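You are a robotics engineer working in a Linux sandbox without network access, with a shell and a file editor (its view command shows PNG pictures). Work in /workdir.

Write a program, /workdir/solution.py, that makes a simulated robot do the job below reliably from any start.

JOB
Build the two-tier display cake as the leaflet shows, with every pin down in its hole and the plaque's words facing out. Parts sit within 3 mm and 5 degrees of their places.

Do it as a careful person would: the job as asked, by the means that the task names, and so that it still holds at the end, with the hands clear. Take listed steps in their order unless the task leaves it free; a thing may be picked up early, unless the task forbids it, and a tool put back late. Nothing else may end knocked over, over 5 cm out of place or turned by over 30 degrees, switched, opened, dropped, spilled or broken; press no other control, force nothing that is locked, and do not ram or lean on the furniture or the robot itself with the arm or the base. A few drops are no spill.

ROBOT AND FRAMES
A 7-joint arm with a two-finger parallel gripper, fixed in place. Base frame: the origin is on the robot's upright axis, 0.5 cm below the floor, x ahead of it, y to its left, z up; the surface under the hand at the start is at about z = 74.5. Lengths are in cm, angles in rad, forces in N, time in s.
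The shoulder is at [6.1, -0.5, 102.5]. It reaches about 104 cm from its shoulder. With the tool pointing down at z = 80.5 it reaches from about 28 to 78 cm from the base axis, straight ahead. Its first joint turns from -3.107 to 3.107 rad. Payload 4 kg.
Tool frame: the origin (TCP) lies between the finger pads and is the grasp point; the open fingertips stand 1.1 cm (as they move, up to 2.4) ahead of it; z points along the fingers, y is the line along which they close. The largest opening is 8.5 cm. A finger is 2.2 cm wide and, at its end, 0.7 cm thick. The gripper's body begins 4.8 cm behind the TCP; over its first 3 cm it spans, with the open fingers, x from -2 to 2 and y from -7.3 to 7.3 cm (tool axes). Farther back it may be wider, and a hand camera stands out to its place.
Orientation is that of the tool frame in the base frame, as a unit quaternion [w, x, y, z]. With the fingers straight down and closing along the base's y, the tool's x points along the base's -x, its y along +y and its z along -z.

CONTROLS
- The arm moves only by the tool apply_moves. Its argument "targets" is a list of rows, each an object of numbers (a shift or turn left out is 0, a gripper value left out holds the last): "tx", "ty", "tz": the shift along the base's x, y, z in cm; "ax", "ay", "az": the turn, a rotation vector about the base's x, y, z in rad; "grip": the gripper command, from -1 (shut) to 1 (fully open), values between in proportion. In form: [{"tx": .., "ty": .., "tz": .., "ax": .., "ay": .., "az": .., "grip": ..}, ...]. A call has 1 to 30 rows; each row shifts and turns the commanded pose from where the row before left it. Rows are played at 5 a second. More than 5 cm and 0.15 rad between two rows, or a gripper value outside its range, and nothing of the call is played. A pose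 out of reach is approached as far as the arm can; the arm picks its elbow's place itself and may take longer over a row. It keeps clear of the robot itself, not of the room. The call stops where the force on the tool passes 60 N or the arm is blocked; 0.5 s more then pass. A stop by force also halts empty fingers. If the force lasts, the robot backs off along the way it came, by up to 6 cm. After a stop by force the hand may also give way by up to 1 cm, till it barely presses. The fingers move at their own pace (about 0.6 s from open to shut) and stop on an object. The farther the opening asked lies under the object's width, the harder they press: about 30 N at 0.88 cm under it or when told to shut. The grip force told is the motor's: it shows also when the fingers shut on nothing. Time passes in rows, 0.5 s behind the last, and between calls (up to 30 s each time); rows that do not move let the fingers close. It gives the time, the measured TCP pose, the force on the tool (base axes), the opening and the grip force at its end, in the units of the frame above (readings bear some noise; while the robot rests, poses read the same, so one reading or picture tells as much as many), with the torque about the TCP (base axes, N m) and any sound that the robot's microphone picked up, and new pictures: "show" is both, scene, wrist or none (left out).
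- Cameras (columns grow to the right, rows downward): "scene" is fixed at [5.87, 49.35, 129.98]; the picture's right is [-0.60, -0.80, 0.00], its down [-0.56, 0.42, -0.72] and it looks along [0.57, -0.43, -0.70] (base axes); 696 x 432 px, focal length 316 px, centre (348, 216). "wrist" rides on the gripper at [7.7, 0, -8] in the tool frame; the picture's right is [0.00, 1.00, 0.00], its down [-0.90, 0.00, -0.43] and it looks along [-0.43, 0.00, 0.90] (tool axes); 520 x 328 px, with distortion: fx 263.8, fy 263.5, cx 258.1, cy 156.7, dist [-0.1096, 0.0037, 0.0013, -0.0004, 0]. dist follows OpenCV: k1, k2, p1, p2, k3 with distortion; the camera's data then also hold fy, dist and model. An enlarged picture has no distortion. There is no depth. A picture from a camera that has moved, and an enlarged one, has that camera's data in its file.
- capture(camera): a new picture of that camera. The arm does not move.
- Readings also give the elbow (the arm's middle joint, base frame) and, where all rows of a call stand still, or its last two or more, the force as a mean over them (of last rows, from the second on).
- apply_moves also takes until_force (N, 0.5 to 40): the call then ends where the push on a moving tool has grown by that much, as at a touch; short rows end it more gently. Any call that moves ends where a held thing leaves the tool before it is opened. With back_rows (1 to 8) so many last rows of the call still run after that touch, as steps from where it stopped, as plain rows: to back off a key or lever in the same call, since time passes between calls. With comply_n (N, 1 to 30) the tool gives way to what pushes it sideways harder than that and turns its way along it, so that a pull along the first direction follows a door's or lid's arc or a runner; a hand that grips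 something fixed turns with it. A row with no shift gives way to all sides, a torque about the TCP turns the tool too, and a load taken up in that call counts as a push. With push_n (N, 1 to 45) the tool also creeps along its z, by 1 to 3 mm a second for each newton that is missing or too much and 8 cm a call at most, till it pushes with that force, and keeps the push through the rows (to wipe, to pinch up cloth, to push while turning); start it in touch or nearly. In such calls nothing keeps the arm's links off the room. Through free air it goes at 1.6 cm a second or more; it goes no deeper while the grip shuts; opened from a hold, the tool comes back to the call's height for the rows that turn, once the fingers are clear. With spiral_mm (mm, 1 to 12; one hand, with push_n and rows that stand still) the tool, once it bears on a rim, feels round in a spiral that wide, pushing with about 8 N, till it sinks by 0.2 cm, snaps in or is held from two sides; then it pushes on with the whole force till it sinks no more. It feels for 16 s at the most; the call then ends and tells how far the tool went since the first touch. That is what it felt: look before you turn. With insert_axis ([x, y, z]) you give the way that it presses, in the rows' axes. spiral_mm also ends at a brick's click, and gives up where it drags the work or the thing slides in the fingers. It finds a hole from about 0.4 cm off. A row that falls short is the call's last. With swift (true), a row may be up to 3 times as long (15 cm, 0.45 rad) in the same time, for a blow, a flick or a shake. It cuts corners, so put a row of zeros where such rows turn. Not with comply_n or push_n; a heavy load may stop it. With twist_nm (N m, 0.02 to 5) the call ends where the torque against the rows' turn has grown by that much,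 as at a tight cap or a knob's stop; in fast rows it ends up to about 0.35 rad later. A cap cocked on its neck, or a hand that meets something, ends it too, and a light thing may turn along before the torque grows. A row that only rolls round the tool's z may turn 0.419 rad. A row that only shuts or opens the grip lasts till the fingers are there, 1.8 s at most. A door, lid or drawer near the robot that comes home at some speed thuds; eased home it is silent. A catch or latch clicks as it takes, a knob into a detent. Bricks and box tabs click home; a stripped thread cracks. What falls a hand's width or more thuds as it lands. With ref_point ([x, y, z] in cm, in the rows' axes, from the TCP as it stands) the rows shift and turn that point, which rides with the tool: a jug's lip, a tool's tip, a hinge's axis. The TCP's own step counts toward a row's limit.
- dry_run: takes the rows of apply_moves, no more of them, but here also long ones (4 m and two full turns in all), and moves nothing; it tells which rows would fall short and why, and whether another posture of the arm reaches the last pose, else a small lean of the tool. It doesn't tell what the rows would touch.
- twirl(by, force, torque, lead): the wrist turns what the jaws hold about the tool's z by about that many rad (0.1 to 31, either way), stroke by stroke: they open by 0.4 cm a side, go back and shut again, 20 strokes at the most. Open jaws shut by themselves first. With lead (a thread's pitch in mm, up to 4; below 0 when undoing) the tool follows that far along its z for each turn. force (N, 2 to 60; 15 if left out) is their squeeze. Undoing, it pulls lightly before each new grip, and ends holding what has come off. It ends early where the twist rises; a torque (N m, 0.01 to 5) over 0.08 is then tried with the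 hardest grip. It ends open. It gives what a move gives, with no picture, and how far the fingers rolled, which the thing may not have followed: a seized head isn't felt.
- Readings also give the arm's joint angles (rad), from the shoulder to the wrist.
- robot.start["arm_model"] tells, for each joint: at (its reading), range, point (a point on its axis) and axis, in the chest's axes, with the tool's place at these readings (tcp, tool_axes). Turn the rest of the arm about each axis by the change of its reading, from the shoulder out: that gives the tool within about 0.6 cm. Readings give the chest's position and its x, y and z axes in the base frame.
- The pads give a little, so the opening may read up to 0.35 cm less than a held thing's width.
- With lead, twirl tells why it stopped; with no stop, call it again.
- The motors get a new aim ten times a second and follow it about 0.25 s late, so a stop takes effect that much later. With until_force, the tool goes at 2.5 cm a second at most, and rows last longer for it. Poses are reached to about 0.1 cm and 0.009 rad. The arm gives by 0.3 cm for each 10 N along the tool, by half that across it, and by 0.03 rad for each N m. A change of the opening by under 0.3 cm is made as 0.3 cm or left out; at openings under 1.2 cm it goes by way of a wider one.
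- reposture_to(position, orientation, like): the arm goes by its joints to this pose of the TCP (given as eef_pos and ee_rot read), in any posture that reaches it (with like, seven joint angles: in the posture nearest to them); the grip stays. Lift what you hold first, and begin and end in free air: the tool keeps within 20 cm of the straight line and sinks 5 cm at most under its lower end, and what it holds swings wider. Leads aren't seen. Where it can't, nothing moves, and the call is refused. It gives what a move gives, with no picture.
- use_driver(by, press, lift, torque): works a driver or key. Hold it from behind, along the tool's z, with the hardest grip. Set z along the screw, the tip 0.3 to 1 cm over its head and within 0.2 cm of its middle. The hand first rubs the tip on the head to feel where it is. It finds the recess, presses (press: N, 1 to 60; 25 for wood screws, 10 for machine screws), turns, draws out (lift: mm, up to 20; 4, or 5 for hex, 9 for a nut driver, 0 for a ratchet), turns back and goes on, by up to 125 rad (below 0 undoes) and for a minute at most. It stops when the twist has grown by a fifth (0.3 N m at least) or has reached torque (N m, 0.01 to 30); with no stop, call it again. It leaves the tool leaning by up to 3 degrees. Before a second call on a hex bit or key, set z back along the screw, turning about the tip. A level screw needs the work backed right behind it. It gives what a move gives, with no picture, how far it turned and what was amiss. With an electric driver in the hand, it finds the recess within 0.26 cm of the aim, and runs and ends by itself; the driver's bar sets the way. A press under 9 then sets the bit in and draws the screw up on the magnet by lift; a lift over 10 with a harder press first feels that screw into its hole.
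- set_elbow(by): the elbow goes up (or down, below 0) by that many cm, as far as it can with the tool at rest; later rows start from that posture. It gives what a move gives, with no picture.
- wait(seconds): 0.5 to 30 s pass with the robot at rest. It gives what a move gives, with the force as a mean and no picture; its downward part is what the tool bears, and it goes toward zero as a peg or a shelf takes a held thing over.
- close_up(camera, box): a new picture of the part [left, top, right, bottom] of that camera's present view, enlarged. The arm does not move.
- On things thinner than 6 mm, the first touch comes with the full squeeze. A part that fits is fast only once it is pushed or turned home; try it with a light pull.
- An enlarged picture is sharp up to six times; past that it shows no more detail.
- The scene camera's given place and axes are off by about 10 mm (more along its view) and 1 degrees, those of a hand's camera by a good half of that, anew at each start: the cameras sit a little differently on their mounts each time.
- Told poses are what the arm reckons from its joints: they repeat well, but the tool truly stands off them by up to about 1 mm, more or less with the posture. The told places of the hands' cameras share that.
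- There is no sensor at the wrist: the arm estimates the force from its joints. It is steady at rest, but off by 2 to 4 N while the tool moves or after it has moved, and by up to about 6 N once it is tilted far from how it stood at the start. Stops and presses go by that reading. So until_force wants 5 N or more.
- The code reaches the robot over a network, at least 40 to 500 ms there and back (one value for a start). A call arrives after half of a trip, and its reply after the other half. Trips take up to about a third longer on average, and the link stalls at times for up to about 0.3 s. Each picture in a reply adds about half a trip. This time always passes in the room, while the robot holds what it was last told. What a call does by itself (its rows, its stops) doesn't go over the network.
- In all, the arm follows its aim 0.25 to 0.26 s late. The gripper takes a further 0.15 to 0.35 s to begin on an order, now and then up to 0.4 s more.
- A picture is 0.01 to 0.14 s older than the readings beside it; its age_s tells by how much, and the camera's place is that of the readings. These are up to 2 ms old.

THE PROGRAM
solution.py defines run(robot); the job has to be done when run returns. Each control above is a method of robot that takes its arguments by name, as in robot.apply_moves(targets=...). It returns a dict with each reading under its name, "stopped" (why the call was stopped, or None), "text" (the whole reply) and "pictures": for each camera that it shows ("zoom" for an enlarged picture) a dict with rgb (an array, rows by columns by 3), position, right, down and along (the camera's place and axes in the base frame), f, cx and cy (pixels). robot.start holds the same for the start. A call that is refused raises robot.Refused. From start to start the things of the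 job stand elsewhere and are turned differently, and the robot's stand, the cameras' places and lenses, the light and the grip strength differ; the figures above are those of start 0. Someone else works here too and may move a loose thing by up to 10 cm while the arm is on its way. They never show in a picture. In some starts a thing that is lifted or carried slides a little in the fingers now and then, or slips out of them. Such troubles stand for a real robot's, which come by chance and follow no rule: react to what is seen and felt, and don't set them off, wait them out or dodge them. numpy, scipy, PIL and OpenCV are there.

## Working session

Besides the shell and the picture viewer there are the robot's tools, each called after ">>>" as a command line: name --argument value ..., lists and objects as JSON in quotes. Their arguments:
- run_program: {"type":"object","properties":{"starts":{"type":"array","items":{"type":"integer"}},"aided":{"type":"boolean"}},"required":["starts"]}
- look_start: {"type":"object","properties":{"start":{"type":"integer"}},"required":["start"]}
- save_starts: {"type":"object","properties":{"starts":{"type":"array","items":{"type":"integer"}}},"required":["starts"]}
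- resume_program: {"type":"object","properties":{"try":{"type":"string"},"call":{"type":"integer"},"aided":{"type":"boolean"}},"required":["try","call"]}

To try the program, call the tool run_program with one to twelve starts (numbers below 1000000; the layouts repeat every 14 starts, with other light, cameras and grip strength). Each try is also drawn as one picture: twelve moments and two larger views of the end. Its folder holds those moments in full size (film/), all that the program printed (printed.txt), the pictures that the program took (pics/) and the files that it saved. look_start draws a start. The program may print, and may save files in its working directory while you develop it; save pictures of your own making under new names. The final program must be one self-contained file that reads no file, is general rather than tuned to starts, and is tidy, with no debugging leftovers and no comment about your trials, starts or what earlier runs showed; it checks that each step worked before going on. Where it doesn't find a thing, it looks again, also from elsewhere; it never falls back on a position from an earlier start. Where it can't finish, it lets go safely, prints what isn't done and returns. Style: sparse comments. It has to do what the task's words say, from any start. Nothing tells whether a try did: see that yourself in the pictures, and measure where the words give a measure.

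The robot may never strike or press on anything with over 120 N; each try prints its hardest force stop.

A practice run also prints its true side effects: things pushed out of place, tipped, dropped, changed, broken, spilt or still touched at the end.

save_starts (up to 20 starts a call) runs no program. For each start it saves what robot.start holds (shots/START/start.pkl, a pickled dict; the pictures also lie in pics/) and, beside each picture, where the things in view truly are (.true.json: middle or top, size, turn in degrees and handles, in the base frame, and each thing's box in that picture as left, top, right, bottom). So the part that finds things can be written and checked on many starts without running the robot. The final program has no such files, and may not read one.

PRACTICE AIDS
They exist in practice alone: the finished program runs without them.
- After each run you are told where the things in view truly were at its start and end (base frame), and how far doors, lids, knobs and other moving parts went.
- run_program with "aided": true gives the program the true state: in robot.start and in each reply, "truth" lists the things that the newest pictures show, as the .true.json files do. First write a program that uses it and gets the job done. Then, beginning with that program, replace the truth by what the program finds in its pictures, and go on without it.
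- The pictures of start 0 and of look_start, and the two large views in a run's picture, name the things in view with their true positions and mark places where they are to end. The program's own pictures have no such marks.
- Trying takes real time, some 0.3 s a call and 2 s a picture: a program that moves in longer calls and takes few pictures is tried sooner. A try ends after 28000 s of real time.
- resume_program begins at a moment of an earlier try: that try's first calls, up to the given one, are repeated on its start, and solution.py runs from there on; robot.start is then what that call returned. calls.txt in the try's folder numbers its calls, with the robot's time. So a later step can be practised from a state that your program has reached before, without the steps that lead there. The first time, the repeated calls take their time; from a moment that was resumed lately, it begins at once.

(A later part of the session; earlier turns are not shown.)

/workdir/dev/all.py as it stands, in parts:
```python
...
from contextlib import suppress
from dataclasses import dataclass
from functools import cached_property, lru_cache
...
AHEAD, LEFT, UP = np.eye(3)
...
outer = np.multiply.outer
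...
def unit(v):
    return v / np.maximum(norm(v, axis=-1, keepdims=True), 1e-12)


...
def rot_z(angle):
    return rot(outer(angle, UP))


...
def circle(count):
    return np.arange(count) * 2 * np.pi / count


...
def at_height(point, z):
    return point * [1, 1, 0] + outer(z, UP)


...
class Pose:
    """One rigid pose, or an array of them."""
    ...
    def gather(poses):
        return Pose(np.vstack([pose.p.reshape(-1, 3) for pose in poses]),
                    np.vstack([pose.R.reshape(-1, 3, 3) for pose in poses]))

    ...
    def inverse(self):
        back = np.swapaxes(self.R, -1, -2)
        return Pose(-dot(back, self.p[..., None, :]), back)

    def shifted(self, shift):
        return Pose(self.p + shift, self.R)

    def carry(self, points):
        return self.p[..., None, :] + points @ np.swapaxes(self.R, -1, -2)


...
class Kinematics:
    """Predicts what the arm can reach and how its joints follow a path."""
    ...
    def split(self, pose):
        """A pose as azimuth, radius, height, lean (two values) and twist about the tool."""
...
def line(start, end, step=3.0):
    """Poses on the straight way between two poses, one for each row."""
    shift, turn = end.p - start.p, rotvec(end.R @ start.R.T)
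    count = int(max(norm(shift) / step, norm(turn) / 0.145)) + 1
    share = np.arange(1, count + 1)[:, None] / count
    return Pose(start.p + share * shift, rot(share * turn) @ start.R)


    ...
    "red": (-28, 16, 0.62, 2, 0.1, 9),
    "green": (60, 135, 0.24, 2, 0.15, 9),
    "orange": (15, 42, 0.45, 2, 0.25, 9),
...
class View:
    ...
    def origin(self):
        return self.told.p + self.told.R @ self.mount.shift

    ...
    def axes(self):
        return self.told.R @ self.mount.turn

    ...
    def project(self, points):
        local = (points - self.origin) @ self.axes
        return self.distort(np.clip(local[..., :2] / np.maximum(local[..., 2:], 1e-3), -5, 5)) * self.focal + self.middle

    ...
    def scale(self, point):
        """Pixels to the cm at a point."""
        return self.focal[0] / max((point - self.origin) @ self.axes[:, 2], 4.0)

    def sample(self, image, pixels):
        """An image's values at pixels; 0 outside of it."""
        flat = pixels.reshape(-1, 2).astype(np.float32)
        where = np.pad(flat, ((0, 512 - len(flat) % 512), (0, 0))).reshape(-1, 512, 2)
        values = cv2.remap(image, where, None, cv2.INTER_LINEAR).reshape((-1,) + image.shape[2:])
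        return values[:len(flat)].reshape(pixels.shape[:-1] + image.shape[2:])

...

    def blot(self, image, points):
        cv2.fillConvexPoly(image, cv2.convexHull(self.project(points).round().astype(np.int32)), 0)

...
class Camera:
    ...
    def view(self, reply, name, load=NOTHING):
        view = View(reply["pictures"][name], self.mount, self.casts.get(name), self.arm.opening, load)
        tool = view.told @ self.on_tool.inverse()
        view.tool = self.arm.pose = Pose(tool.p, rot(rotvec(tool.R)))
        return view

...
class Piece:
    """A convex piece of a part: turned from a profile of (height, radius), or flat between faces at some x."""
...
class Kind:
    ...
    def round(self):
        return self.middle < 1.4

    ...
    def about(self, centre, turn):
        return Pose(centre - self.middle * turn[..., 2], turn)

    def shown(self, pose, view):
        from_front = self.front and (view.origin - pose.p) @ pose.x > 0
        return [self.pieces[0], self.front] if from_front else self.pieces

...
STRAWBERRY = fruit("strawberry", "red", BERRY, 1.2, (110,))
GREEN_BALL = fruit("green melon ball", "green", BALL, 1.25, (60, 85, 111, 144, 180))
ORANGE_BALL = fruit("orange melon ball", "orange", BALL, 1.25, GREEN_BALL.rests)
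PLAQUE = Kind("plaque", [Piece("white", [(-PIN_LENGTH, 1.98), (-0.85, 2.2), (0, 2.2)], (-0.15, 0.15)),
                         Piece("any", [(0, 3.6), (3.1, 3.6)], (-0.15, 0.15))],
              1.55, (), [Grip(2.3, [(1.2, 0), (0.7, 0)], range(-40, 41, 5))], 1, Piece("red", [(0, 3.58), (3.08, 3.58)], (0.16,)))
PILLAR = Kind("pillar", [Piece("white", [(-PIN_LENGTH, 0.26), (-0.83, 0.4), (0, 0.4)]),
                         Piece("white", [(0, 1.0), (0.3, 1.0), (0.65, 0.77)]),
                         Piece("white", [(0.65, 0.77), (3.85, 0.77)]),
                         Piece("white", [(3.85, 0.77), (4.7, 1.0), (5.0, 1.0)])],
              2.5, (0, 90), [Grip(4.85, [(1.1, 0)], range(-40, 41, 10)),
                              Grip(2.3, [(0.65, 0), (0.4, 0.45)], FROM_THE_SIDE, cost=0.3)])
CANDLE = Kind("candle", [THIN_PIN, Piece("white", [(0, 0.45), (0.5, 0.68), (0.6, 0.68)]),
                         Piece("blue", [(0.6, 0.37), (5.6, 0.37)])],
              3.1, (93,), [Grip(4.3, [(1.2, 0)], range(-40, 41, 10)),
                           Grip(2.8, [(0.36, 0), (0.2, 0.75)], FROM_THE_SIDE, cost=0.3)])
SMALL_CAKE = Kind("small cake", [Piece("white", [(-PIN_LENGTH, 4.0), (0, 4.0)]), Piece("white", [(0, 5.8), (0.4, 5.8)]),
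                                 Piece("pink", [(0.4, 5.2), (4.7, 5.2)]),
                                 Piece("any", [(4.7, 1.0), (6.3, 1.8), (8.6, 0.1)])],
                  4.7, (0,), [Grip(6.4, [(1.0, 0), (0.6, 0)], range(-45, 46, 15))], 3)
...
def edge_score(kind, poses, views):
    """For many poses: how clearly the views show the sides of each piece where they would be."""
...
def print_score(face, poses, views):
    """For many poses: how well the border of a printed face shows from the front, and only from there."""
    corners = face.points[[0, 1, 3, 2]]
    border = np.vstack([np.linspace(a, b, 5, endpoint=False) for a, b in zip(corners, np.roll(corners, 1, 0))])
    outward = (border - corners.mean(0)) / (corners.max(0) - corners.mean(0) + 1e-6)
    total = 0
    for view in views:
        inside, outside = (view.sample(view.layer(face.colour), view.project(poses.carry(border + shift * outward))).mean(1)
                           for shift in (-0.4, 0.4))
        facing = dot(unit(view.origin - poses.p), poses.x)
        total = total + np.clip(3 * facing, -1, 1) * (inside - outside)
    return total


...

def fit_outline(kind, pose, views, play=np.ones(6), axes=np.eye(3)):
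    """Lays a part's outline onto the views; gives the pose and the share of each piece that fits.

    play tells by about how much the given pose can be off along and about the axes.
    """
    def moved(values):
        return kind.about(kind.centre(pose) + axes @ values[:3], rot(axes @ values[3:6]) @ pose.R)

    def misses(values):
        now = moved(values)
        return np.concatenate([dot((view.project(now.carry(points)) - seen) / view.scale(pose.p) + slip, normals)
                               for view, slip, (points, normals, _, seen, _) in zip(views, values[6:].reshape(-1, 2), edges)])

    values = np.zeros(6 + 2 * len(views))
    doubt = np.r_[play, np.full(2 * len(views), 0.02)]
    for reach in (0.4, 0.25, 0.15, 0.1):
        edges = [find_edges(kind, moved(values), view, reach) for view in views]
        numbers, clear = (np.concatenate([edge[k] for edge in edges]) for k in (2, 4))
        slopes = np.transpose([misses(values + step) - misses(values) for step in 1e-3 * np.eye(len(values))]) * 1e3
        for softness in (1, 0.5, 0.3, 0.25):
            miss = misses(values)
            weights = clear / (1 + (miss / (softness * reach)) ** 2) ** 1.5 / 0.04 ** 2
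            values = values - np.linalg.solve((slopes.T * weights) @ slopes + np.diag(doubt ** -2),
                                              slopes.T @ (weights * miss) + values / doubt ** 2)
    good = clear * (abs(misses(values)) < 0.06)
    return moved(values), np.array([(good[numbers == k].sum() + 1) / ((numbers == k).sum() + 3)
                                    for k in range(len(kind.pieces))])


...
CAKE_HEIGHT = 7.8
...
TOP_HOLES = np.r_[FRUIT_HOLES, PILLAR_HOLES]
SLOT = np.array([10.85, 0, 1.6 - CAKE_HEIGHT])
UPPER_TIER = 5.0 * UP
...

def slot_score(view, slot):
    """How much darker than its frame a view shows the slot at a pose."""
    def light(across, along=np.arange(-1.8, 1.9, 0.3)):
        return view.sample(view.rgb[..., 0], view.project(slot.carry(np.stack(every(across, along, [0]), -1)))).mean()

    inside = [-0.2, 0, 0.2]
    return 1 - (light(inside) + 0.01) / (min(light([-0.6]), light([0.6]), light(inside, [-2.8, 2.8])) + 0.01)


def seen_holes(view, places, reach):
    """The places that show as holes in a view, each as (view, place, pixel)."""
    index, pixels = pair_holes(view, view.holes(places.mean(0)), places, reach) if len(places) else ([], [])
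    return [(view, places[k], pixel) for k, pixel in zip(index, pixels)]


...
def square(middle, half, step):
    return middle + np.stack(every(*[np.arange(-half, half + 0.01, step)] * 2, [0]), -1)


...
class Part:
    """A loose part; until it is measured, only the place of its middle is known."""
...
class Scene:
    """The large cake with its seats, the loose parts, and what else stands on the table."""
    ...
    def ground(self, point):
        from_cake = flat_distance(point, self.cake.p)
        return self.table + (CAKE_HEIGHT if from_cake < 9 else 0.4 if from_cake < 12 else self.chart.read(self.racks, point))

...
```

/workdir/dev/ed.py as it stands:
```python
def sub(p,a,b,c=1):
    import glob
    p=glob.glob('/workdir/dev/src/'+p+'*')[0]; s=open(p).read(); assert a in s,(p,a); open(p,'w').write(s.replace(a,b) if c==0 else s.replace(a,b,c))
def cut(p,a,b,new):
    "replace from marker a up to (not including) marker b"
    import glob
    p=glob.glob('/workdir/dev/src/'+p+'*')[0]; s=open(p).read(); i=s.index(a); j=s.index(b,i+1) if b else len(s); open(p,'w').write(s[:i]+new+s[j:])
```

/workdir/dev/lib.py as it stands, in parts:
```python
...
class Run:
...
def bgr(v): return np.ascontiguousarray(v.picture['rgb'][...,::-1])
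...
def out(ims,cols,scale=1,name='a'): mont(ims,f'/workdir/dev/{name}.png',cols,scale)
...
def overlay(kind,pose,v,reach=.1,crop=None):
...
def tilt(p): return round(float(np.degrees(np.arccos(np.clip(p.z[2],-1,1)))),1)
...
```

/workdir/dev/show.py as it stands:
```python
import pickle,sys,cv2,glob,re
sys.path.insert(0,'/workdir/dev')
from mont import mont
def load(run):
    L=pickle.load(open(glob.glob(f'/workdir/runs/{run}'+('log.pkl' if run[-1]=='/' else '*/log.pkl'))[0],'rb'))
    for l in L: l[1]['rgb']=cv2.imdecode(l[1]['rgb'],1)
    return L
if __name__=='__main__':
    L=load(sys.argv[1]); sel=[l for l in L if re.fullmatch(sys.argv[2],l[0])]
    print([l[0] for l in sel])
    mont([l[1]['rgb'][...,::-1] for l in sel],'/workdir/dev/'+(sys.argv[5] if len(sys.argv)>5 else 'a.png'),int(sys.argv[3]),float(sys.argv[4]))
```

>>> run_program --starts '[28,30,33]' --aided true

```text
start 28: the program ran to its end; ended at 1362 s after 612 calls; force stops 0; side effects: none; picture: runs/015_start28/film.png
truly, at the start (base frame, cm): large display cake middle [52.3, 22.5, 77.6], turned -81.0 degrees; wax strawberry middle [48.2, 36.3, 75.0], turned 117.0 degrees; green melon ball middle [33.0, 44.6, 75.3], turned -68.0 degrees; orange melon ball middle [33.9, 56.9, 74.9], turned -174.0 degrees; wax strawberry middle [54.6, 56.0, 75.0], turned 171.0 degrees; green melon ball middle [67.1, 45.4, 75.3], turned -117.0 degrees; orange melon ball middle [60.1, 46.1, 74.7], turned 134.0 degrees; wax strawberry middle [36.9, 24.9, 75.1], turned 91.0 degrees; green melon ball middle [48.4, 39.4, 75.5], turned -111.0 degrees; orange melon ball middle [26.6, 41.1, 74.7], turned 93.0 degrees; cake pillar middle [54.4, -26.7, 76.8], turned -32.0 degrees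; cake pillar middle [55.3, -7.2, 76.8], turned -52.0 degrees; cake pillar middle [37.6, 16.7, 76.8], turned -59.0 degrees; small display cake middle [66.4, 1.1, 78.6], turned -143.0 degrees; birthday candle middle [41.1, -17.7, 78.2], turned 98.0 degrees; birthday candle middle [43.2, 1.2, 78.2], turned 98.0 degrees
truly, at the end (base frame, cm): large display cake middle [52.3, 22.5, 77.6], turned -81.0 degrees; wax strawberry middle [48.2, 36.3, 75.0], turned 117.0 degrees; green melon ball middle [33.0, 44.6, 75.3], turned -68.0 degrees; orange melon ball middle [33.9, 56.9, 74.9], turned -174.0 degrees; wax strawberry middle [54.6, 56.0, 75.0], turned 171.0 degrees; green melon ball middle [67.1, 45.4, 75.3], turned -117.0 degrees; orange melon ball middle [60.1, 46.1, 74.7], turned 134.0 degrees; wax strawberry middle [36.9, 24.9, 75.1], turned 91.0 degrees; green melon ball middle [48.4, 39.4, 75.5], turned -111.0 degrees; orange melon ball middle [26.6, 41.1, 74.7], turned 93.0 degrees; cake pillar middle [54.4, -26.7, 76.8], turned -32.0 degrees; cake pillar middle [55.3, -7.2, 76.8], turned -52.0 degrees; cake pillar middle [37.6, 16.7, 76.8], turned -59.0 degrees; small display cake middle [66.4, 1.1, 78.6], turned -143.0 degrees; birthday candle middle [41.1, -17.7, 78.2], turned 98.0 degrees; birthday candle middle [43.2, 1.2, 78.2], turned 98.0 degrees
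[58 p27 t124] SETBACK a plaque cannot be seated as it is held
[128 p56 t276] SETBACK a plaque has shifted in the fingers
[177 p76 t386] SETBACK a plaque is not where it was seen
[221 p96 t485] SETBACK a plaque is not where it was seen
[265 p116 t586] SETBACK a plaque is not where it was seen
[308 p136 t683] SETBACK a plaque is not where it was seen
[350 p156 t774] SETBACK a plaque is not where it was seen
[395 p176 t877] SETBACK a plaque is not where it was seen
[437 p196 t966] SETBACK a plaque is not where it was seen
[480 p216 t1061] SETBACK a plaque is not where it was seen
[526 p236 t1171] SETBACK a plaque is not where it was seen
[569 p256 t1264] SETBACK a plaque is not where it was seen
[612 p276 t1361] SETBACK a plaque is not where it was seen
Builder(surveyor).build()
    ~~~~~~~~~~~~~~~~~~~~~~~^^
  File "solution.py", line 1824, in build
    self.fill(kind)
    ~~~~~~~~~^^^^^^
  File "solution.py", line 1820, in fill
    raise Setback(setback or f"a {kind.name} could not be seated")
<run_path>.Setback: a plaque is not where it was seen

[612 p276 t1361] END 0 real 821 cpu 159

start 30: the program ran to its end; ended at 1660 s after 722 calls; force stops 0; side effects: none; picture: runs/015_start30/film.png
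truly, at the start (base frame, cm): large display cake middle [42.7, 46.9, 77.6], turned -71.0 degrees; wax strawberry middle [14.2, 47.8, 75.0], turned 175.0 degrees; green melon ball middle [21.1, 54.6, 76.5], turned -10.0 degrees; orange melon ball middle [10.2, 68.4, 74.8], turned 8.0 degrees; wax strawberry middle [7.2, 72.0, 75.0], turned 126.0 degrees; green melon ball middle [32.1, 75.4, 74.8], turned -124.0 degrees; orange melon ball middle [18.1, 75.9, 75.5], turned 123.0 degrees; wax strawberry middle [19.7, 73.3, 75.0], turned -132.0 degrees; green melon ball middle [26.9, 50.2, 74.8], turned 10.0 degrees; orange melon ball middle [37.1, 28.1, 74.8], turned -139.0 degrees; cake pillar middle [39.1, 7.4, 76.9], turned 86.0 degrees; cake pillar middle [72.6, 17.0, 76.9], turned 50.0 degrees; cake pillar middle [33.2, 17.6, 76.9], turned 24.0 degrees; small display cake middle [59.0, 28.1, 78.7], turned -71.0 degrees; birthday candle middle [48.7, 4.7, 78.2], turned 111.0 degrees; birthday candle middle [46.4, 23.5, 78.2], turned 111.0 degrees
truly, at the end (base frame, cm): large display cake middle [42.1, 46.1, 77.6], turned -70.0 degrees; wax strawberry middle [14.2, 47.8, 75.0], turned 175.0 degrees; green melon ball middle [21.1, 54.6, 76.5], turned -10.0 degrees; orange melon ball middle [10.2, 68.4, 74.8], turned 8.0 degrees; wax strawberry middle [7.2, 72.0, 75.0], turned 126.0 degrees; green melon ball middle [32.1, 75.4, 74.8], turned -124.0 degrees; orange melon ball middle [18.1, 75.9, 75.5], turned 123.0 degrees; wax strawberry middle [19.7, 73.3, 75.0], turned -132.0 degrees; green melon ball middle [26.9, 50.2, 74.8], turned 10.0 degrees; orange melon ball middle [37.1, 28.1, 74.8], turned -139.0 degrees; cake pillar middle [39.1, 7.4, 76.9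], turned 86.0 degrees; cake pillar middle [72.6, 17.0, 76.9], turned 50.0 degrees; cake pillar middle [33.2, 17.6, 76.9], turned 24.0 degrees; small display cake middle [59.3, 28.3, 78.7], turned -72.0 degrees; birthday candle middle [58.6, 7.5, 78.2], turned 129.0 degrees; birthday candle middle [51.2, 25.0, 78.2], turned 126.0 degrees
[97 p39 t225] SETBACK a plaque does not go into its seat
[190 p73 t441] SETBACK a plaque does not go into its seat
[281 p107 t655] SETBACK a plaque does not go into its seat
[330 p127 t767] SETBACK a plaque is not where it was seen
[374 p147 t870] SETBACK a plaque is not where it was seen
[416 p167 t963] SETBACK a plaque is not where it was seen
[460 p187 t1064] SETBACK a plaque is not where it was seen
[503 p207 t1161] SETBACK a plaque is not where it was seen
[548 p227 t1264] SETBACK a plaque is not where it was seen
[592 p247 t1366] SETBACK a plaque is not where it was seen
[637 p267 t1471] SETBACK a plaque is not where it was seen
[679 p287 t1564] SETBACK a plaque is not where it was seen
[722 p307 t1659] SETBACK a plaque is not where it was seen
Builder(surveyor).build()
    ~~~~~~~~~~~~~~~~~~~~~~~^^
  File "solution.py", line 1824, in build
    self.fill(kind)
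    ~~~~~~~~~^^^^^^
  File "solution.py", line 1820, in fill
    raise Setback(setback or f"a {kind.name} could not be seated")
<run_path>.Setback: a plaque is not where it was seen

[722 p307 t1659] END 0 real 1036 cpu 159

start 33: the program ran to its end; ended at 1201 s after 570 calls; force stops 0; side effects: none; picture: runs/015_start33/film.png
truly, at the start (base frame, cm): large display cake middle [40.8, 43.6, 77.0], turned -55.0 degrees; wax strawberry middle [34.7, 60.7, 74.5], turned -145.0 degrees; green melon ball middle [12.6, 50.8, 74.9], turned -95.0 degrees; orange melon ball middle [4.5, 54.9, 74.9], turned -138.0 degrees; wax strawberry middle [27.6, 73.4, 74.4], turned -150.0 degrees; green melon ball middle [-4.5, 70.1, 74.2], turned 142.0 degrees; orange melon ball middle [10.4, 78.3, 74.2], turned 66.0 degrees; wax strawberry middle [41.2, 63.9, 74.5], turned -176.0 degrees; green melon ball middle [28.6, 38.1, 74.9], turned -10.0 degrees; orange melon ball middle [16.3, 35.4, 74.2], turned 158.0 degrees; cake pillar middle [37.9, 11.2, 76.3], turned 27.0 degrees; cake pillar middle [64.4, -1.3, 76.3], turned -16.0 degrees; cake pillar middle [30.4, 24.2, 76.3], turned -16.0 degrees; small display cake middle [65.1, 34.1, 78.1], turned 49.0 degrees; birthday candle middle [51.5, 4.5, 77.6], turned 125.0 degrees; birthday candle middle [44.7, 22.2, 77.6], turned 125.0 degrees
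truly, at the end (base frame, cm): large display cake middle [40.8, 43.6, 77.0], turned -55.0 degrees; wax strawberry middle [34.7, 60.7, 74.5], turned -145.0 degrees; green melon ball middle [12.6, 50.8, 74.9], turned -95.0 degrees; orange melon ball middle [4.5, 54.9, 74.9], turned -138.0 degrees; wax strawberry middle [27.6, 73.4, 74.4], turned -150.0 degrees; green melon ball middle [-4.5, 70.1, 74.2], turned 142.0 degrees; orange melon ball middle [10.4, 78.3, 74.2], turned 66.0 degrees; wax strawberry middle [41.2, 63.9, 74.5], turned -176.0 degrees; green melon ball middle [28.6, 38.1, 74.9], turned -10.0 degrees; orange melon ball middle [16.3, 35.4, 74.2], turned 158.0 degrees; cake pillar middle [37.9, 11.2, 76.3], turned 27.0 degrees; cake pillar middle [64.4, -1.3, 76.3], turned -16.0 degrees; cake pillar middle [30.4, 24.2, 76.3], turned -16.0 degrees; small display cake middle [65.1, 34.1, 78.1], turned 49.0 degrees; birthday candle middle [51.5, 4.5, 77.6], turned 125.0 degrees; birthday candle middle [44.7, 22.2, 77.6], turned 125.0 degrees
[52 p25 t110] SETBACK a plaque is not where it was seen
[96 p45 t202] SETBACK a plaque is not where it was seen
[138 p65 t293] SETBACK a plaque is not where it was seen
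[181 p85 t380] SETBACK a plaque is not where it was seen
[224 p105 t469] SETBACK a plaque is not where it was seen
[269 p125 t564] SETBACK a plaque is not where it was seen
[312 p145 t653] SETBACK a plaque is not where it was seen
[355 p165 t741] SETBACK a plaque is not where it was seen
[400 p185 t838] SETBACK a plaque is not where it was seen
[444 p205 t928] SETBACK a plaque is not where it was seen
[489 p225 t1027] SETBACK a plaque is not where it was seen
[533 p245 t1122] SETBACK a plaque is not where it was seen
[570 p261 t1201] SETBACK the arm stopped on its way (None)
Builder(surveyor).build()
    ~~~~~~~~~~~~~~~~~~~~~~~^^
  File "solution.py", line 1824, in build
    self.fill(kind)
    ~~~~~~~~~^^^^^^
  File "solution.py", line 1820, in fill
    raise Setback(setback or f"a {kind.name} could not be seated")
<run_path>.Setback: the arm stopped on its way (None)

[570 p261 t1201] END 0 real 702 cpu 155
```

```bash
cd /workdir; for s in 28 30 33; do echo == $s; head -$([ $s = 33 ] && echo 5 || echo 24) runs/015_start$s/out.txt | cut -c1-200; done
```

```text
== 28
[2 p1 t10] reposture_to [ 0.57  0.57  0.03  0.92 -0.01  1.65  0.01]
[41 p21 t87] slot [-0.08 -0.06 -0.09]
[41 p21 t87] scene [52.26 22.52 81.5 ] 68.6 pilla[37.8 16.8 77.4]; candl[43.   1.  78.8]; candl[43.8 -3.5 78.8]; candl[ 41.  -17.7  78.8]; straw[37.3 25.  75.1]; candl[44.3 -8.  78.8]; candl[ 45.  -12
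[50 p25 t109] measured plaque [ 61.37 -14.41  77.32] tilt 2.3 4
[50 p25 t109] plan cost 0.62 lean 3 gamma 5 skew 0 gc 0.00 room 1.3 seat [10.85  0.   -6.2 ]
[54 p26 t117] last look [-0.09 -0.01 -0.  ]
[56 p26 t122] gripped 7.2 7.2 [0.   0.04 0.01]
[58 p27 t124] in hand plaque [ 61.23 -14.44  81.45] tilt 4.1 [-0.01  0.02 -0.13] [-0.76  1.81 -0.83]
[58 p27 t124] SETBACK a plaque cannot be seated as it is held
[61 p27 t131] felt [0.08 0.01 0.04] False F[ 1.4 -1.1  0.5]
[72 p31 t154] track 48 48 [ 0.01 -0.03 -0.  ] [0.02 0.02 0.03 0.02 0.01 0.02 0.02 0.02 0.02 0.02 0.01 0.03 0.03 0.03 0.03 0.02 0.02 0.02 0.03 0.01 0.02 0.02 0.03 0.03 0.02 0.02 0.03 0.03 0.02 0.02 0.0
 0.01 0.02 0.03 0.03 0.02 0.03 0.03 0.03 0.03]
[106 p47 t226] measured plaque [ 61.42 -14.39  77.45] tilt 3.0 4
[106 p47 t226] plan cost 0.62 lean 2 gamma 5 skew 0 gc 0.00 room 1.3 seat [10.85  0.   -6.2 ]
[110 p48 t235] last look [-0.08 -0.01  0.  ]
[112 p48 t241] gripped 7.2 7.2 [-0.04  0.02 -0.05]
[114 p49 t243] in hand plaque [ 61.3  -14.4   81.41] tilt 2.0 [-0.09  0.01 -0.02] [-0.57 -1.09 -0.44]
[117 p50 t252] in hand plaque [56.32 32.61 90.07] tilt 1.6 [-0.04  0.    0.  ] [ 0.67 -1.35  0.72]
[118 p51 t252] track 3 7 [-0.02  0.   -0.01] [0.01 0.01 0.01]
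[126 p55 t269] track 48 48 [ 0.02  0.01 -0.01] [0.02 0.02 0.02 0.01 0.02 0.03 0.01 0.01 0.02 0.01 0.03 0.02 0.03 0.03 0.05 0.03 0.03 0.05 0.03 0.04 0.05 0.03 0.04 0.04 0.02 0.02 0.02 0.02 0.02 0.01 0.
 0.03 0.03 0.04 0.02 0.03 0.04 0.02 0.03 0.04]
[128 p56 t276] SETBACK a plaque has shifted in the fingers
[132 p56 t290] felt [0.05 0.01 1.44] True F[-1.6 -0.2  2.1]
[143 p60 t314] track 48 48 [-0.03 -0.02  0.  ] [0.   0.01 0.01 0.01 0.02 0.01 0.01 0.02 0.01 0.01 0.02 0.02 0.01 0.01 0.01 0.01 0.02 0.01 0.02 0.01 0.01 0.01 0.02 0.01 0.   0.01 0.01 0.   0.01 0.01 0.
== 30
[2 p1 t7] reposture_to [ 1.69  0.57  0.03  0.92 -0.02  1.65  0.01]
[5 p2 t13] set_elbow [ 1.21  0.41 -1.19  1.72  0.61  0.91 -0.52]
[8 p3 t19] set_elbow [ 1.09  0.25 -0.66  1.72  0.26  0.81 -0.22]
[35 p16 t70] set_elbow [ 0.04  0.41 -0.51  2.04 -0.89  0.64  2.  ]
[44 p21 t98] slot [-0.05 -0.06  0.06]
[44 p21 t98] scene [42.72 46.89 81.55] -160.6 candl[-13.   24.1  78.8]; candl[-13.8  26.6  78.8]; candl[-12.   31.4  78.8]; pilla[33.2 17.6 77.4]; pilla[39.2  7.4 77.4]; orang[37.5 27.4 75.1]; straw[1
[53 p25 t122] measured plaque [61.9  14.22 77.64] tilt 0.2 4
[53 p25 t122] plan cost 0.54 lean 5 gamma -5 skew 0 gc 0.00 room 1.3 seat [10.85  0.   -6.2 ]
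[57 p26 t130] last look [-0.06 -0.02  0.02]
[59 p26 t136] gripped 7.2 7.2 [-0.   -0.1  -0.03]
[61 p27 t138] in hand plaque [61.84 14.29 81.59] tilt 0.3 [ 0.03 -0.    0.01] [ 0.18  0.15 -0.08]
[63 p28 t144] in hand plaque [32.49 43.26 90.17] tilt 0.9 [ 0.01  0.02 -0.  ] [-1.06 -0.32 -1.11]
[64 p29 t144] track 7 7 [ 0.01 -0.02  0.  ] [0.   0.   0.   0.   0.01 0.   0.  ]
[66 p29 t154] felt [-0.03  0.1   0.72] True F[0.  0.5 3.9]
[69 p30 t158] in hand plaque [32.56 43.26 90.2 ] tilt 0.2 [ 0.02  0.01 -0.02] [-0.07  0.01 -0.05]
[70 p31 t158] track 7 7 [ 0.   -0.01  0.01] [0.01 0.01 0.   0.   0.   0.   0.  ]
[72 p31 t169] felt [ 0.03 -0.02  0.75] True F[1.2 1.  1.6]
[75 p32 t173] in hand plaque [32.5  43.3  90.18] tilt 0.9 [ 0.01  0.   -0.01] [ 0.88 -0.05  0.9 ]
[76 p33 t173] track 7 7 [-0.04 -0.   -0.  ] [0.01 0.   0.   0.01 0.   0.   0.  ]
[78 p33 t182] felt [0.01 0.03 1.74] True F[0.6 2.2 4. ]
[81 p34 t187] in hand plaque [32.44 43.3  90.05] tilt 0.6 [ 0.02  0.01 -0.02] [-0.32 -0.05 -0.3 ]
[82 p35 t187] track 7 7 [ 0.03 -0.01 -0.01] [0.   0.   0.   0.01 0.   0.   0.  ]
[84 p35 t196] felt [-0.01 -0.03  1.78] True F[-0.6  0.1  2.9]
[87 p36 t200] in hand plaque [32.41 43.19 90.11] tilt 0.4 [ 0.01  0.02 -0.02] [-0.06 -0.11  0.14]
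== 33
[2 p1 t10] reposture_to [0.03 0.57 0.01 0.92 0.   1.66 0.  ]
[15 p7 t29] set_elbow [ 1.24  0.37 -1.09  1.71  0.52  0.88 -0.44]
[34 p16 t65] set_elbow [-0.01  0.33 -0.47  2.14 -0.94  0.69  2.09]
[43 p21 t90] slot [-0.11 -0.07  0.03]
[43 p21 t90] scene [40.83 43.58 80.89] -144.8 candl[-12.7  23.3  78.2]; orang[16.1 34.6 74.4]; pilla[30.6 24.3 76.8]; pilla[38.1 11.3 76.8]; green[28.8 37.8 74.4]; candl[44.6 22.1 78.2]; candl[47.3 18
```

```bash
cd /workdir; cat > dev/pics.py <<'E'
import sys; from lib import *
# pics.py cols scale run:i,j,k ...
ims=[]
for a in sys.argv[3:]:
    n,ix=a.split(':'); r=Run(n.replace('/','_start'))
    for i in ix.split(','): im=bgr(r.view(int(i))); cv2.putText(im,f'{n}:{i}',(4,18),0,.6,(255,0,255),2); ims.append(im)
out(ims,int(sys.argv[1]),float(sys.argv[2]))
E
cat dev/mont.py; python3 dev/pics.py 3 .8 015/28:19,20,21,22,23,27 015/30:21,29 015/33:22
```

```text
import cv2, numpy as np, sys
def mont(files,out,cols=2,scale=1.0):
    ims=[cv2.imread(f) if isinstance(f,str) else f for f in files]
    ims=[cv2.resize(i,None,fx=scale,fy=scale,interpolation=cv2.INTER_CUBIC if scale>1 else cv2.INTER_AREA) for i in ims]
    h=max(i.shape[0] for i in ims); w=max(i.shape[1] for i in ims)
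    rows=(len(ims)+cols-1)//cols
    M=np.zeros((rows*h,cols*w,3),np.uint8)
    for k,i in enumerate(ims):
        M[k//cols*h:k//cols*h+i.shape[0],k%cols*w:k%cols*w+i.shape[1]]=i
    cv2.imwrite(out,M)
if __name__=='__main__':
    mont(sys.argv[4:],sys.argv[1],int(sys.argv[2]),float(sys.argv[3]))
```

View /workdir/dev/a.png

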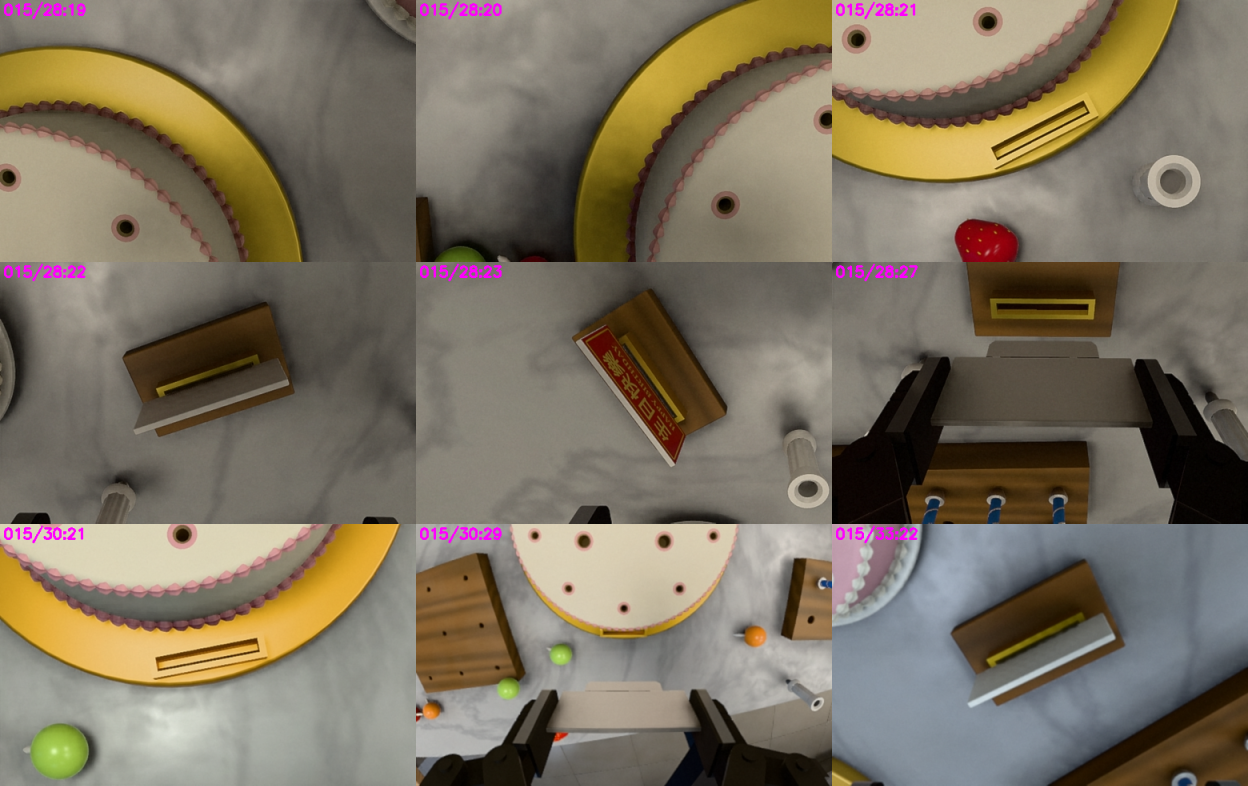

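```bash
cd /workdir; cat > dev/t2.py <<'E'
from lib import *
ims=[]
def rect(v,P,a,b,ra,rb,k=50):
    A,B=np.meshgrid(np.arange(*ra,1/k),np.arange(*rb,1/k)[::-1]); im=v.sample(bgr(v),v.project(P.carry(A[...,None]*a+B[...,None]*b))).copy()
    for x in np.arange(np.ceil(rb[0]*2)/2,rb[1],.5): y=int((rb[1]-x)*k)-1; cv2.line(im,(0,y),(25,y),(255,0,0)); cv2.line(im,(150,y),(160,y),(255,0,0)); cv2.putText(im,f'{x:g}',(0,y-2),0,.35,(255,0,0))
    return im
r=Run('015_start30'); c=Pose(at_height(r.cake.p,r.table),r.cake.R)
for i in (21,29,14,15,16,17):
    v=r.view(i); o=c.inverse().carry(v.origin[None])[0]; print(i,o)
    ims.append(rect(v,c.shifted(2.2*UP),LEFT,AHEAD,(-3.5,3.5),(9,13)))
out(ims,3)
E
python3 dev/t2.py; grep felt runs/015_start30/out.txt
```

```text
21 [14.01  0.43 26.62]
29 [ 4.   -0.03 25.51]
14 [-8.21 -5.18 34.04]
15 [  6.56 -10.66  32.66]
16 [10.73  7.83 32.35]
17 [-7.03 10.95 32.55]
[66 p29 t154] felt [-0.03  0.1   0.72] True F[0.  0.5 3.9]
[72 p31 t169] felt [ 0.03 -0.02  0.75] True F[1.2 1.  1.6]
[78 p33 t182] felt [0.01 0.03 1.74] True F[0.6 2.2 4. ]
[84 p35 t196] felt [-0.01 -0.03  1.78] True F[-0.6  0.1  2.9]
[90 p37 t210] felt [0.02 0.09 0.77] True F[0.  2.1 2.3]
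[96 p39 t223] felt [0.05 0.08 1.78] True F[1.6 1.1 3.7]
[100 p39 t236] felt [ 0.01 -0.03 -0.01] False F[0.6 1.5 1.9]
[159 p63 t372] felt [0.04 0.01 0.89] True F[3.6 2.4 3.2]
[165 p65 t386] felt [0.07 0.07 1.14] True F[1.4 0.1 3. ]
[171 p67 t400] felt [-0.08  0.07  1.02] True F[-0.9 -0.6  2.8]
[177 p69 t412] felt [0.06 0.08 1.96] True F[ 0.4 -1.2  1. ]
[183 p71 t426] felt [-0.01  0.13  0.95] True F[2.3 2.5 3.1]
[189 p73 t439] felt [ 0.12 -0.07  1.91] True F[ 1.2 -1.6  3. ]
[193 p73 t452] felt [0.06 0.06 0.46] True F[ 0.3 -0.5  2.6]
[252 p97 t588] felt [-0.01 -0.03  0.6 ] True F[1.1 1.2 2.3]
[258 p99 t603] felt [ 0.05 -0.02  0.96] True F[2.4 2.7 2. ]
[264 p101 t615] felt [-0.    0.01  1.91] True F[-1.1  1.5  2.5]
[269 p103 t628] felt [0.02 0.11 1.96] True F[1.1 0.8 2.6]
[275 p105 t641] felt [0.02 0.1  1.36] True F[0.9 3.3 2.3]
[280 p107 t652] felt [ 0.12 -0.    2.19] True F[-0.1  1.   2.8]
[283 p107 t662] felt [ 0.72 -0.03  4.17] True F[1.  1.4 0.3]
```

View /workdir/dev/a.png

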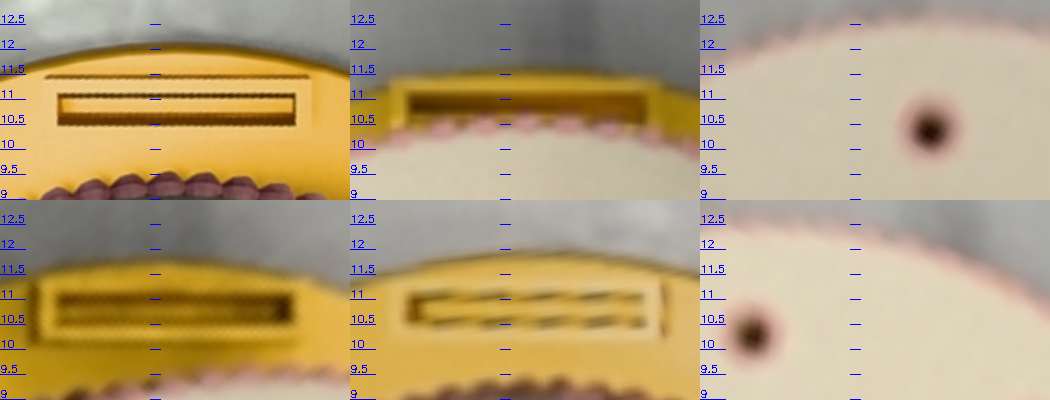

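```bash
cd /workdir; cat >> dev/lib.py <<'E'
import pickle
KINDS={k.name:k for k in (PLAQUE,STRAWBERRY,GREEN_BALL,ORANGE_BALL,PILLAR,CANDLE,SMALL_CAKE)}
def states(r):
    if not hasattr(r,'S'): r.S,r.start=pickle.load(open(r.dir+'/state.pkl','rb')); r.kin=Kinematics(r.start)
    return r.S
def scene_at(r,n,tag=None):
    S=[s for s in states(r) if s['n']<=n]; s=[s for s in S if tag in(None,s['tag'])][-1]; m=[x['maps'] for x in S if x['maps']][-1]
    sc=Scene(Pose(*S[0]['cake']),s['leaflet'] and Pose(*s['leaflet'])); sc.cake=Pose(*s['cake'])
    sc.racks,sc.furniture,b=[cv2.imdecode(x,0)/8. for x in m[1]]; sc.bare=b>0; sc.known_top=m[2]
    for seat,f in zip(sc.seats,s['filled']): seat.filled=f
    sc.loose=[Part(KINDS[k],Pose(*p),me) for k,p,me in s['loose']]; return sc,s
E
cat > dev/t2.py <<'E'
from lib import *
ims=[]
for n in (28,30,33):
    r=Run(f'015_start{n}'); sc,s=scene_at(r,44,'scene'); p=[p for p in sc.loose if p.kind is PLAQUE][0]; V=[r.view(i) for i in range(22,26)]
    G=Pose.gather([PLAQUE.about(square(p.centre,2,.25)[:,None],rot_z(circle(72)))]); sco=print_score(PLAQUE.front,G,V); g=G[sco.argmax()]
    print(p.centre,sc.ground(p.centre)-r.table,g.p,sco.max(),[round(unit(v.origin-g.p)@g.x,2) for v in V])
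    q,sh=fit_outline(PLAQUE,g,V); print(q.p-UP*r.table,tilt(q),sh)
    F=[v for v in V if unit(v.origin-g.p)@g.x>.15]; q,sh=fit_outline(PLAQUE,g,F); print(q.p-UP*r.table,tilt(q),sh)
    ims+=[overlay(PLAQUE,q,v,crop=300) for v in V]
out(ims,4)
E
python3 dev/t2.py
```

```text
[ 61.33 -14.3   77.6 ] 2.0 [ 61.33 -14.3   76.05] 0.8297889670341823 [np.float64(-0.32), np.float64(0.4), np.float64(0.15), np.float64(-0.54)]
[ 61.43 -14.4    2.07] 2.3 [0.01 0.59]
[ 61.58 -14.42   2.03] 4.1 [0.03 0.36]
[61.73 14.38 77.65] 2.0 [61.98 14.13 76.1 ] 0.9469606280326843 [np.float64(-0.3), np.float64(0.42), np.float64(-0.03), np.float64(-0.01)]
[61.9  14.21  2.35] 0.2 [0.01 0.84]
[62.17 14.33  2.14] 3.2 [0.86 0.53]
[58.26 22.89 76.99] 2.0 [58.76 22.89 75.44] 0.683479055762291 [np.float64(-0.26), np.float64(-0.12), np.float64(0.45), np.float64(0.41)]
[58.46 22.78  3.07] 4.7 [0.63 0.17]
[58.5  22.85  2.46] 7.2 [0.79 0.22]
```

View /workdir/dev/a.png

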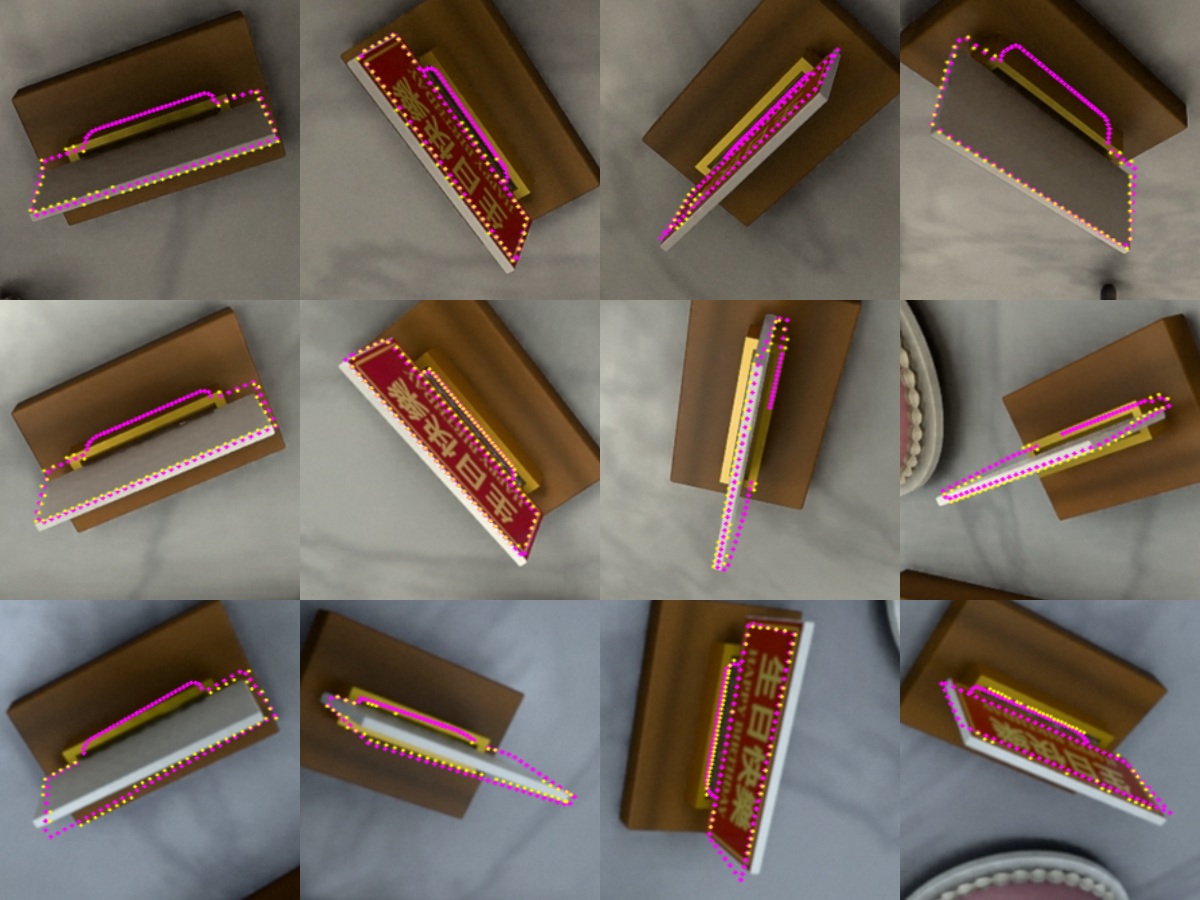

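```bash
cd /workdir/dev && python3 - <<'E'
from ed import *
sub('70_','[10.85, 0, 1.6 - CAKE_HEIGHT]','[10.8, 0, 2.2 - CAKE_HEIGHT]')
cut('70_','def slot_score','def seen_holes','''def slot_score(view, slot):
    """How clearly a view shows the lines of the slot at a pose."""
    points = slot.carry(outer(np.arange(-0.5, 0.5, 0.04), AHEAD)[:, None] + outer(np.arange(-1.5, 1.6, 0.3), LEFT))
    light = view.sample(view.layer("light"), view.project(points)).mean(1)
    return abs(np.diff(light)).sum() / (light.mean() + 0.2)


''')
sub('30_','''    "green":''','''    "crimson": (-32, 10, 0.62, 2, 0.1, 9),
    "green":''')
sub('30_','''    def blot(''','''    def without_lettering(self, near):
        """A copy in which the words on crimson faces at about the distance of a point are painted over."""
        brush = cv2.getStructuringElement(cv2.MORPH_ELLIPSE, (int(0.7 * self.scale(near)) | 1,) * 2)
        crimson = self.layer("crimson") > 0.5
        view = copy(self)
        view.rgb, view.layers = self.rgb.copy(), {}
        if crimson.any():
            view.rgb[cv2.morphologyEx(crimson.astype(np.uint8), cv2.MORPH_CLOSE, brush) > 0] = np.median(self.rgb[crimson], 0)
        return view

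    def blot(''')
sub('10_','from dataclasses','from copy import copy\nfrom dataclasses')
sub('40_','Piece("red", [(0, 3.58), (3.08, 3.58)]','Piece("crimson", [(0.03, 3.58), (3.08, 3.58)]')
sub('40_','self.front and (view.origin - pose.p) @ pose.x > 0','self.front and unit(view.origin - pose.p) @ pose.x > 0.1')
sub('40_','play=np.ones(6), axes=np.eye(3)):','play=np.ones(6), axes=np.eye(3), sunk=False):')
sub('40_','along and about the axes.','along and about the axes; a sunk pin is left out.')
sub('40_','''for k in (2, 4))
''','''for k in (2, 4))
        clear = clear * (numbers >= sunk)
''')
sub('40_','''    values = np.zeros(6 + 2 * len(views))
''','''    if kind.front:
        views = [view.without_lettering(pose.p) for view in views]
    values = np.zeros(6 + 2 * len(views))
''')
sub('40_','''    for view in views:
        inside, outside = (view.sample(view.layer(face.colour), view.project''','''    for view in views:
        layer = view.without_lettering(poses.p.mean(0)).layer(face.colour)
        inside, outside = (view.sample(layer, view.project''')
sub('40_','for shift in (-0.4, 0.4))','for shift in (-0.3, 0.3))')
E
cd ..; cat > dev/t2.py <<'E'
from lib import *
ims=[]
for n in (28,30,33):
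    r=Run(f'015_start{n}'); sc,s=scene_at(r,44,'scene'); p=[p for p in sc.loose if p.kind is PLAQUE][0]; V=[r.view(i) for i in range(22,26)]
    G=Pose.gather([PLAQUE.about(square(p.centre,2,.2)[:,None],rot_z(circle(72)))]); sco=edge_score(PLAQUE,G,V); g=G[sco.argmax()]
    print(p.centre,sc.ground(p.centre)-r.table,g.p,sco.max())
    q,sh=fit_outline(PLAQUE,g,V,sunk=True); print(q.p-UP*r.table,tilt(q),sh)
    ims+=[overlay(PLAQUE,q,v.without_lettering(q.p),crop=250) for v in V]
out(ims,4)
E
python3 dev/t2.py
```

```text
[ 61.33 -14.3   77.6 ] 2.0 [ 61.53 -14.3   76.05] 0.9290317915276477
[ 61.57 -14.36   2.05] 5.8 [0.01 0.65]
[61.73 14.38 77.65] 2.0 [61.93 14.18 76.1 ] 1.0968087315559387
[61.88 14.23  2.19] 0.6 [0.01 0.76]
[58.26 22.89 76.99] 2.0 [58.86 22.69 75.44] 0.7336990386247635
[58.72 22.83  2.48] 4.0 [0.01 0.2 ]
```

View /workdir/dev/a.png

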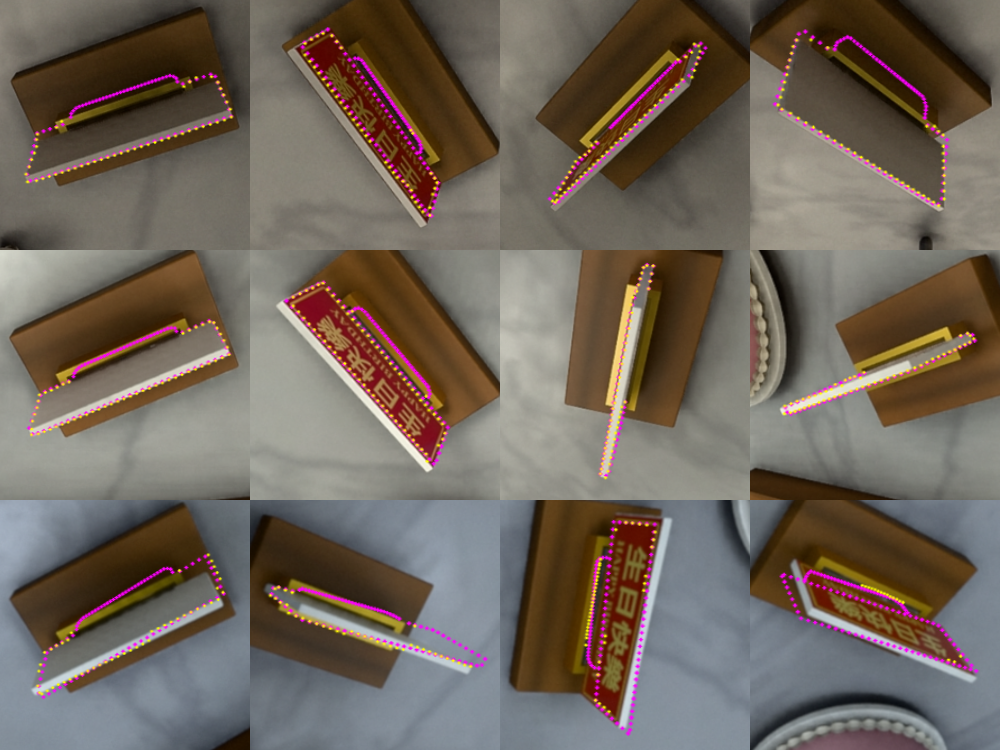

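```bash
cd /workdir; cat > dev/t3.py <<'E'
from lib import *
ims=[]
for n,i in ((28,23),(30,23),(33,24),(33,25)):
    r=Run(f'015_start{n}'); sc,s=scene_at(r,44,'scene'); p=[p for p in sc.loose if p.kind is PLAQUE][0]; v=r.view(i); w=v.without_lettering(p.centre)
    c=v.project(p.centre); cr=lambda im: cv2.getRectSubPix(im,(220,220),tuple(c))
    h,sa,va=cv2.split(cv2.cvtColor(v.rgb,cv2.COLOR_RGB2HSV)); h=(h+180)%360-180; m=(sa>.5); print(np.histogram(h[m],np.arange(-20,60,4))[0], np.percentile(sa[v.layer('crimson')>.5],[5,50,95]))
    ims+=[cr(np.clip(w.rgb[...,::-1]*170,0,255).astype(np.uint8)),cr(cv2.cvtColor((v.layer('crimson')*255).astype(np.uint8),8))]
out(ims,4)
E
python3 dev/t3.py
```

```text
[   0    0    0    2    9  340  919  693  647  790  813 1186  690 7806 3581  750  624   11    0] [0.9  0.99 1.  ]
[    0    36   535   591   482   498   746   775   836  1010   356  1320 14335  2936   718   288     0     0     0] [0.7  0.82 0.93]
[    0     0     0     0     0     0   273   972   582   579   823  2355 13180  2618   670  1122   254     0     0] [0.93 1.   1.  ]
[    0     0     0     0     0     0    90   205   318   371   597  1164 10504  2619  2760  8665   326     0     0] [0.63 0.66 0.68]
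```

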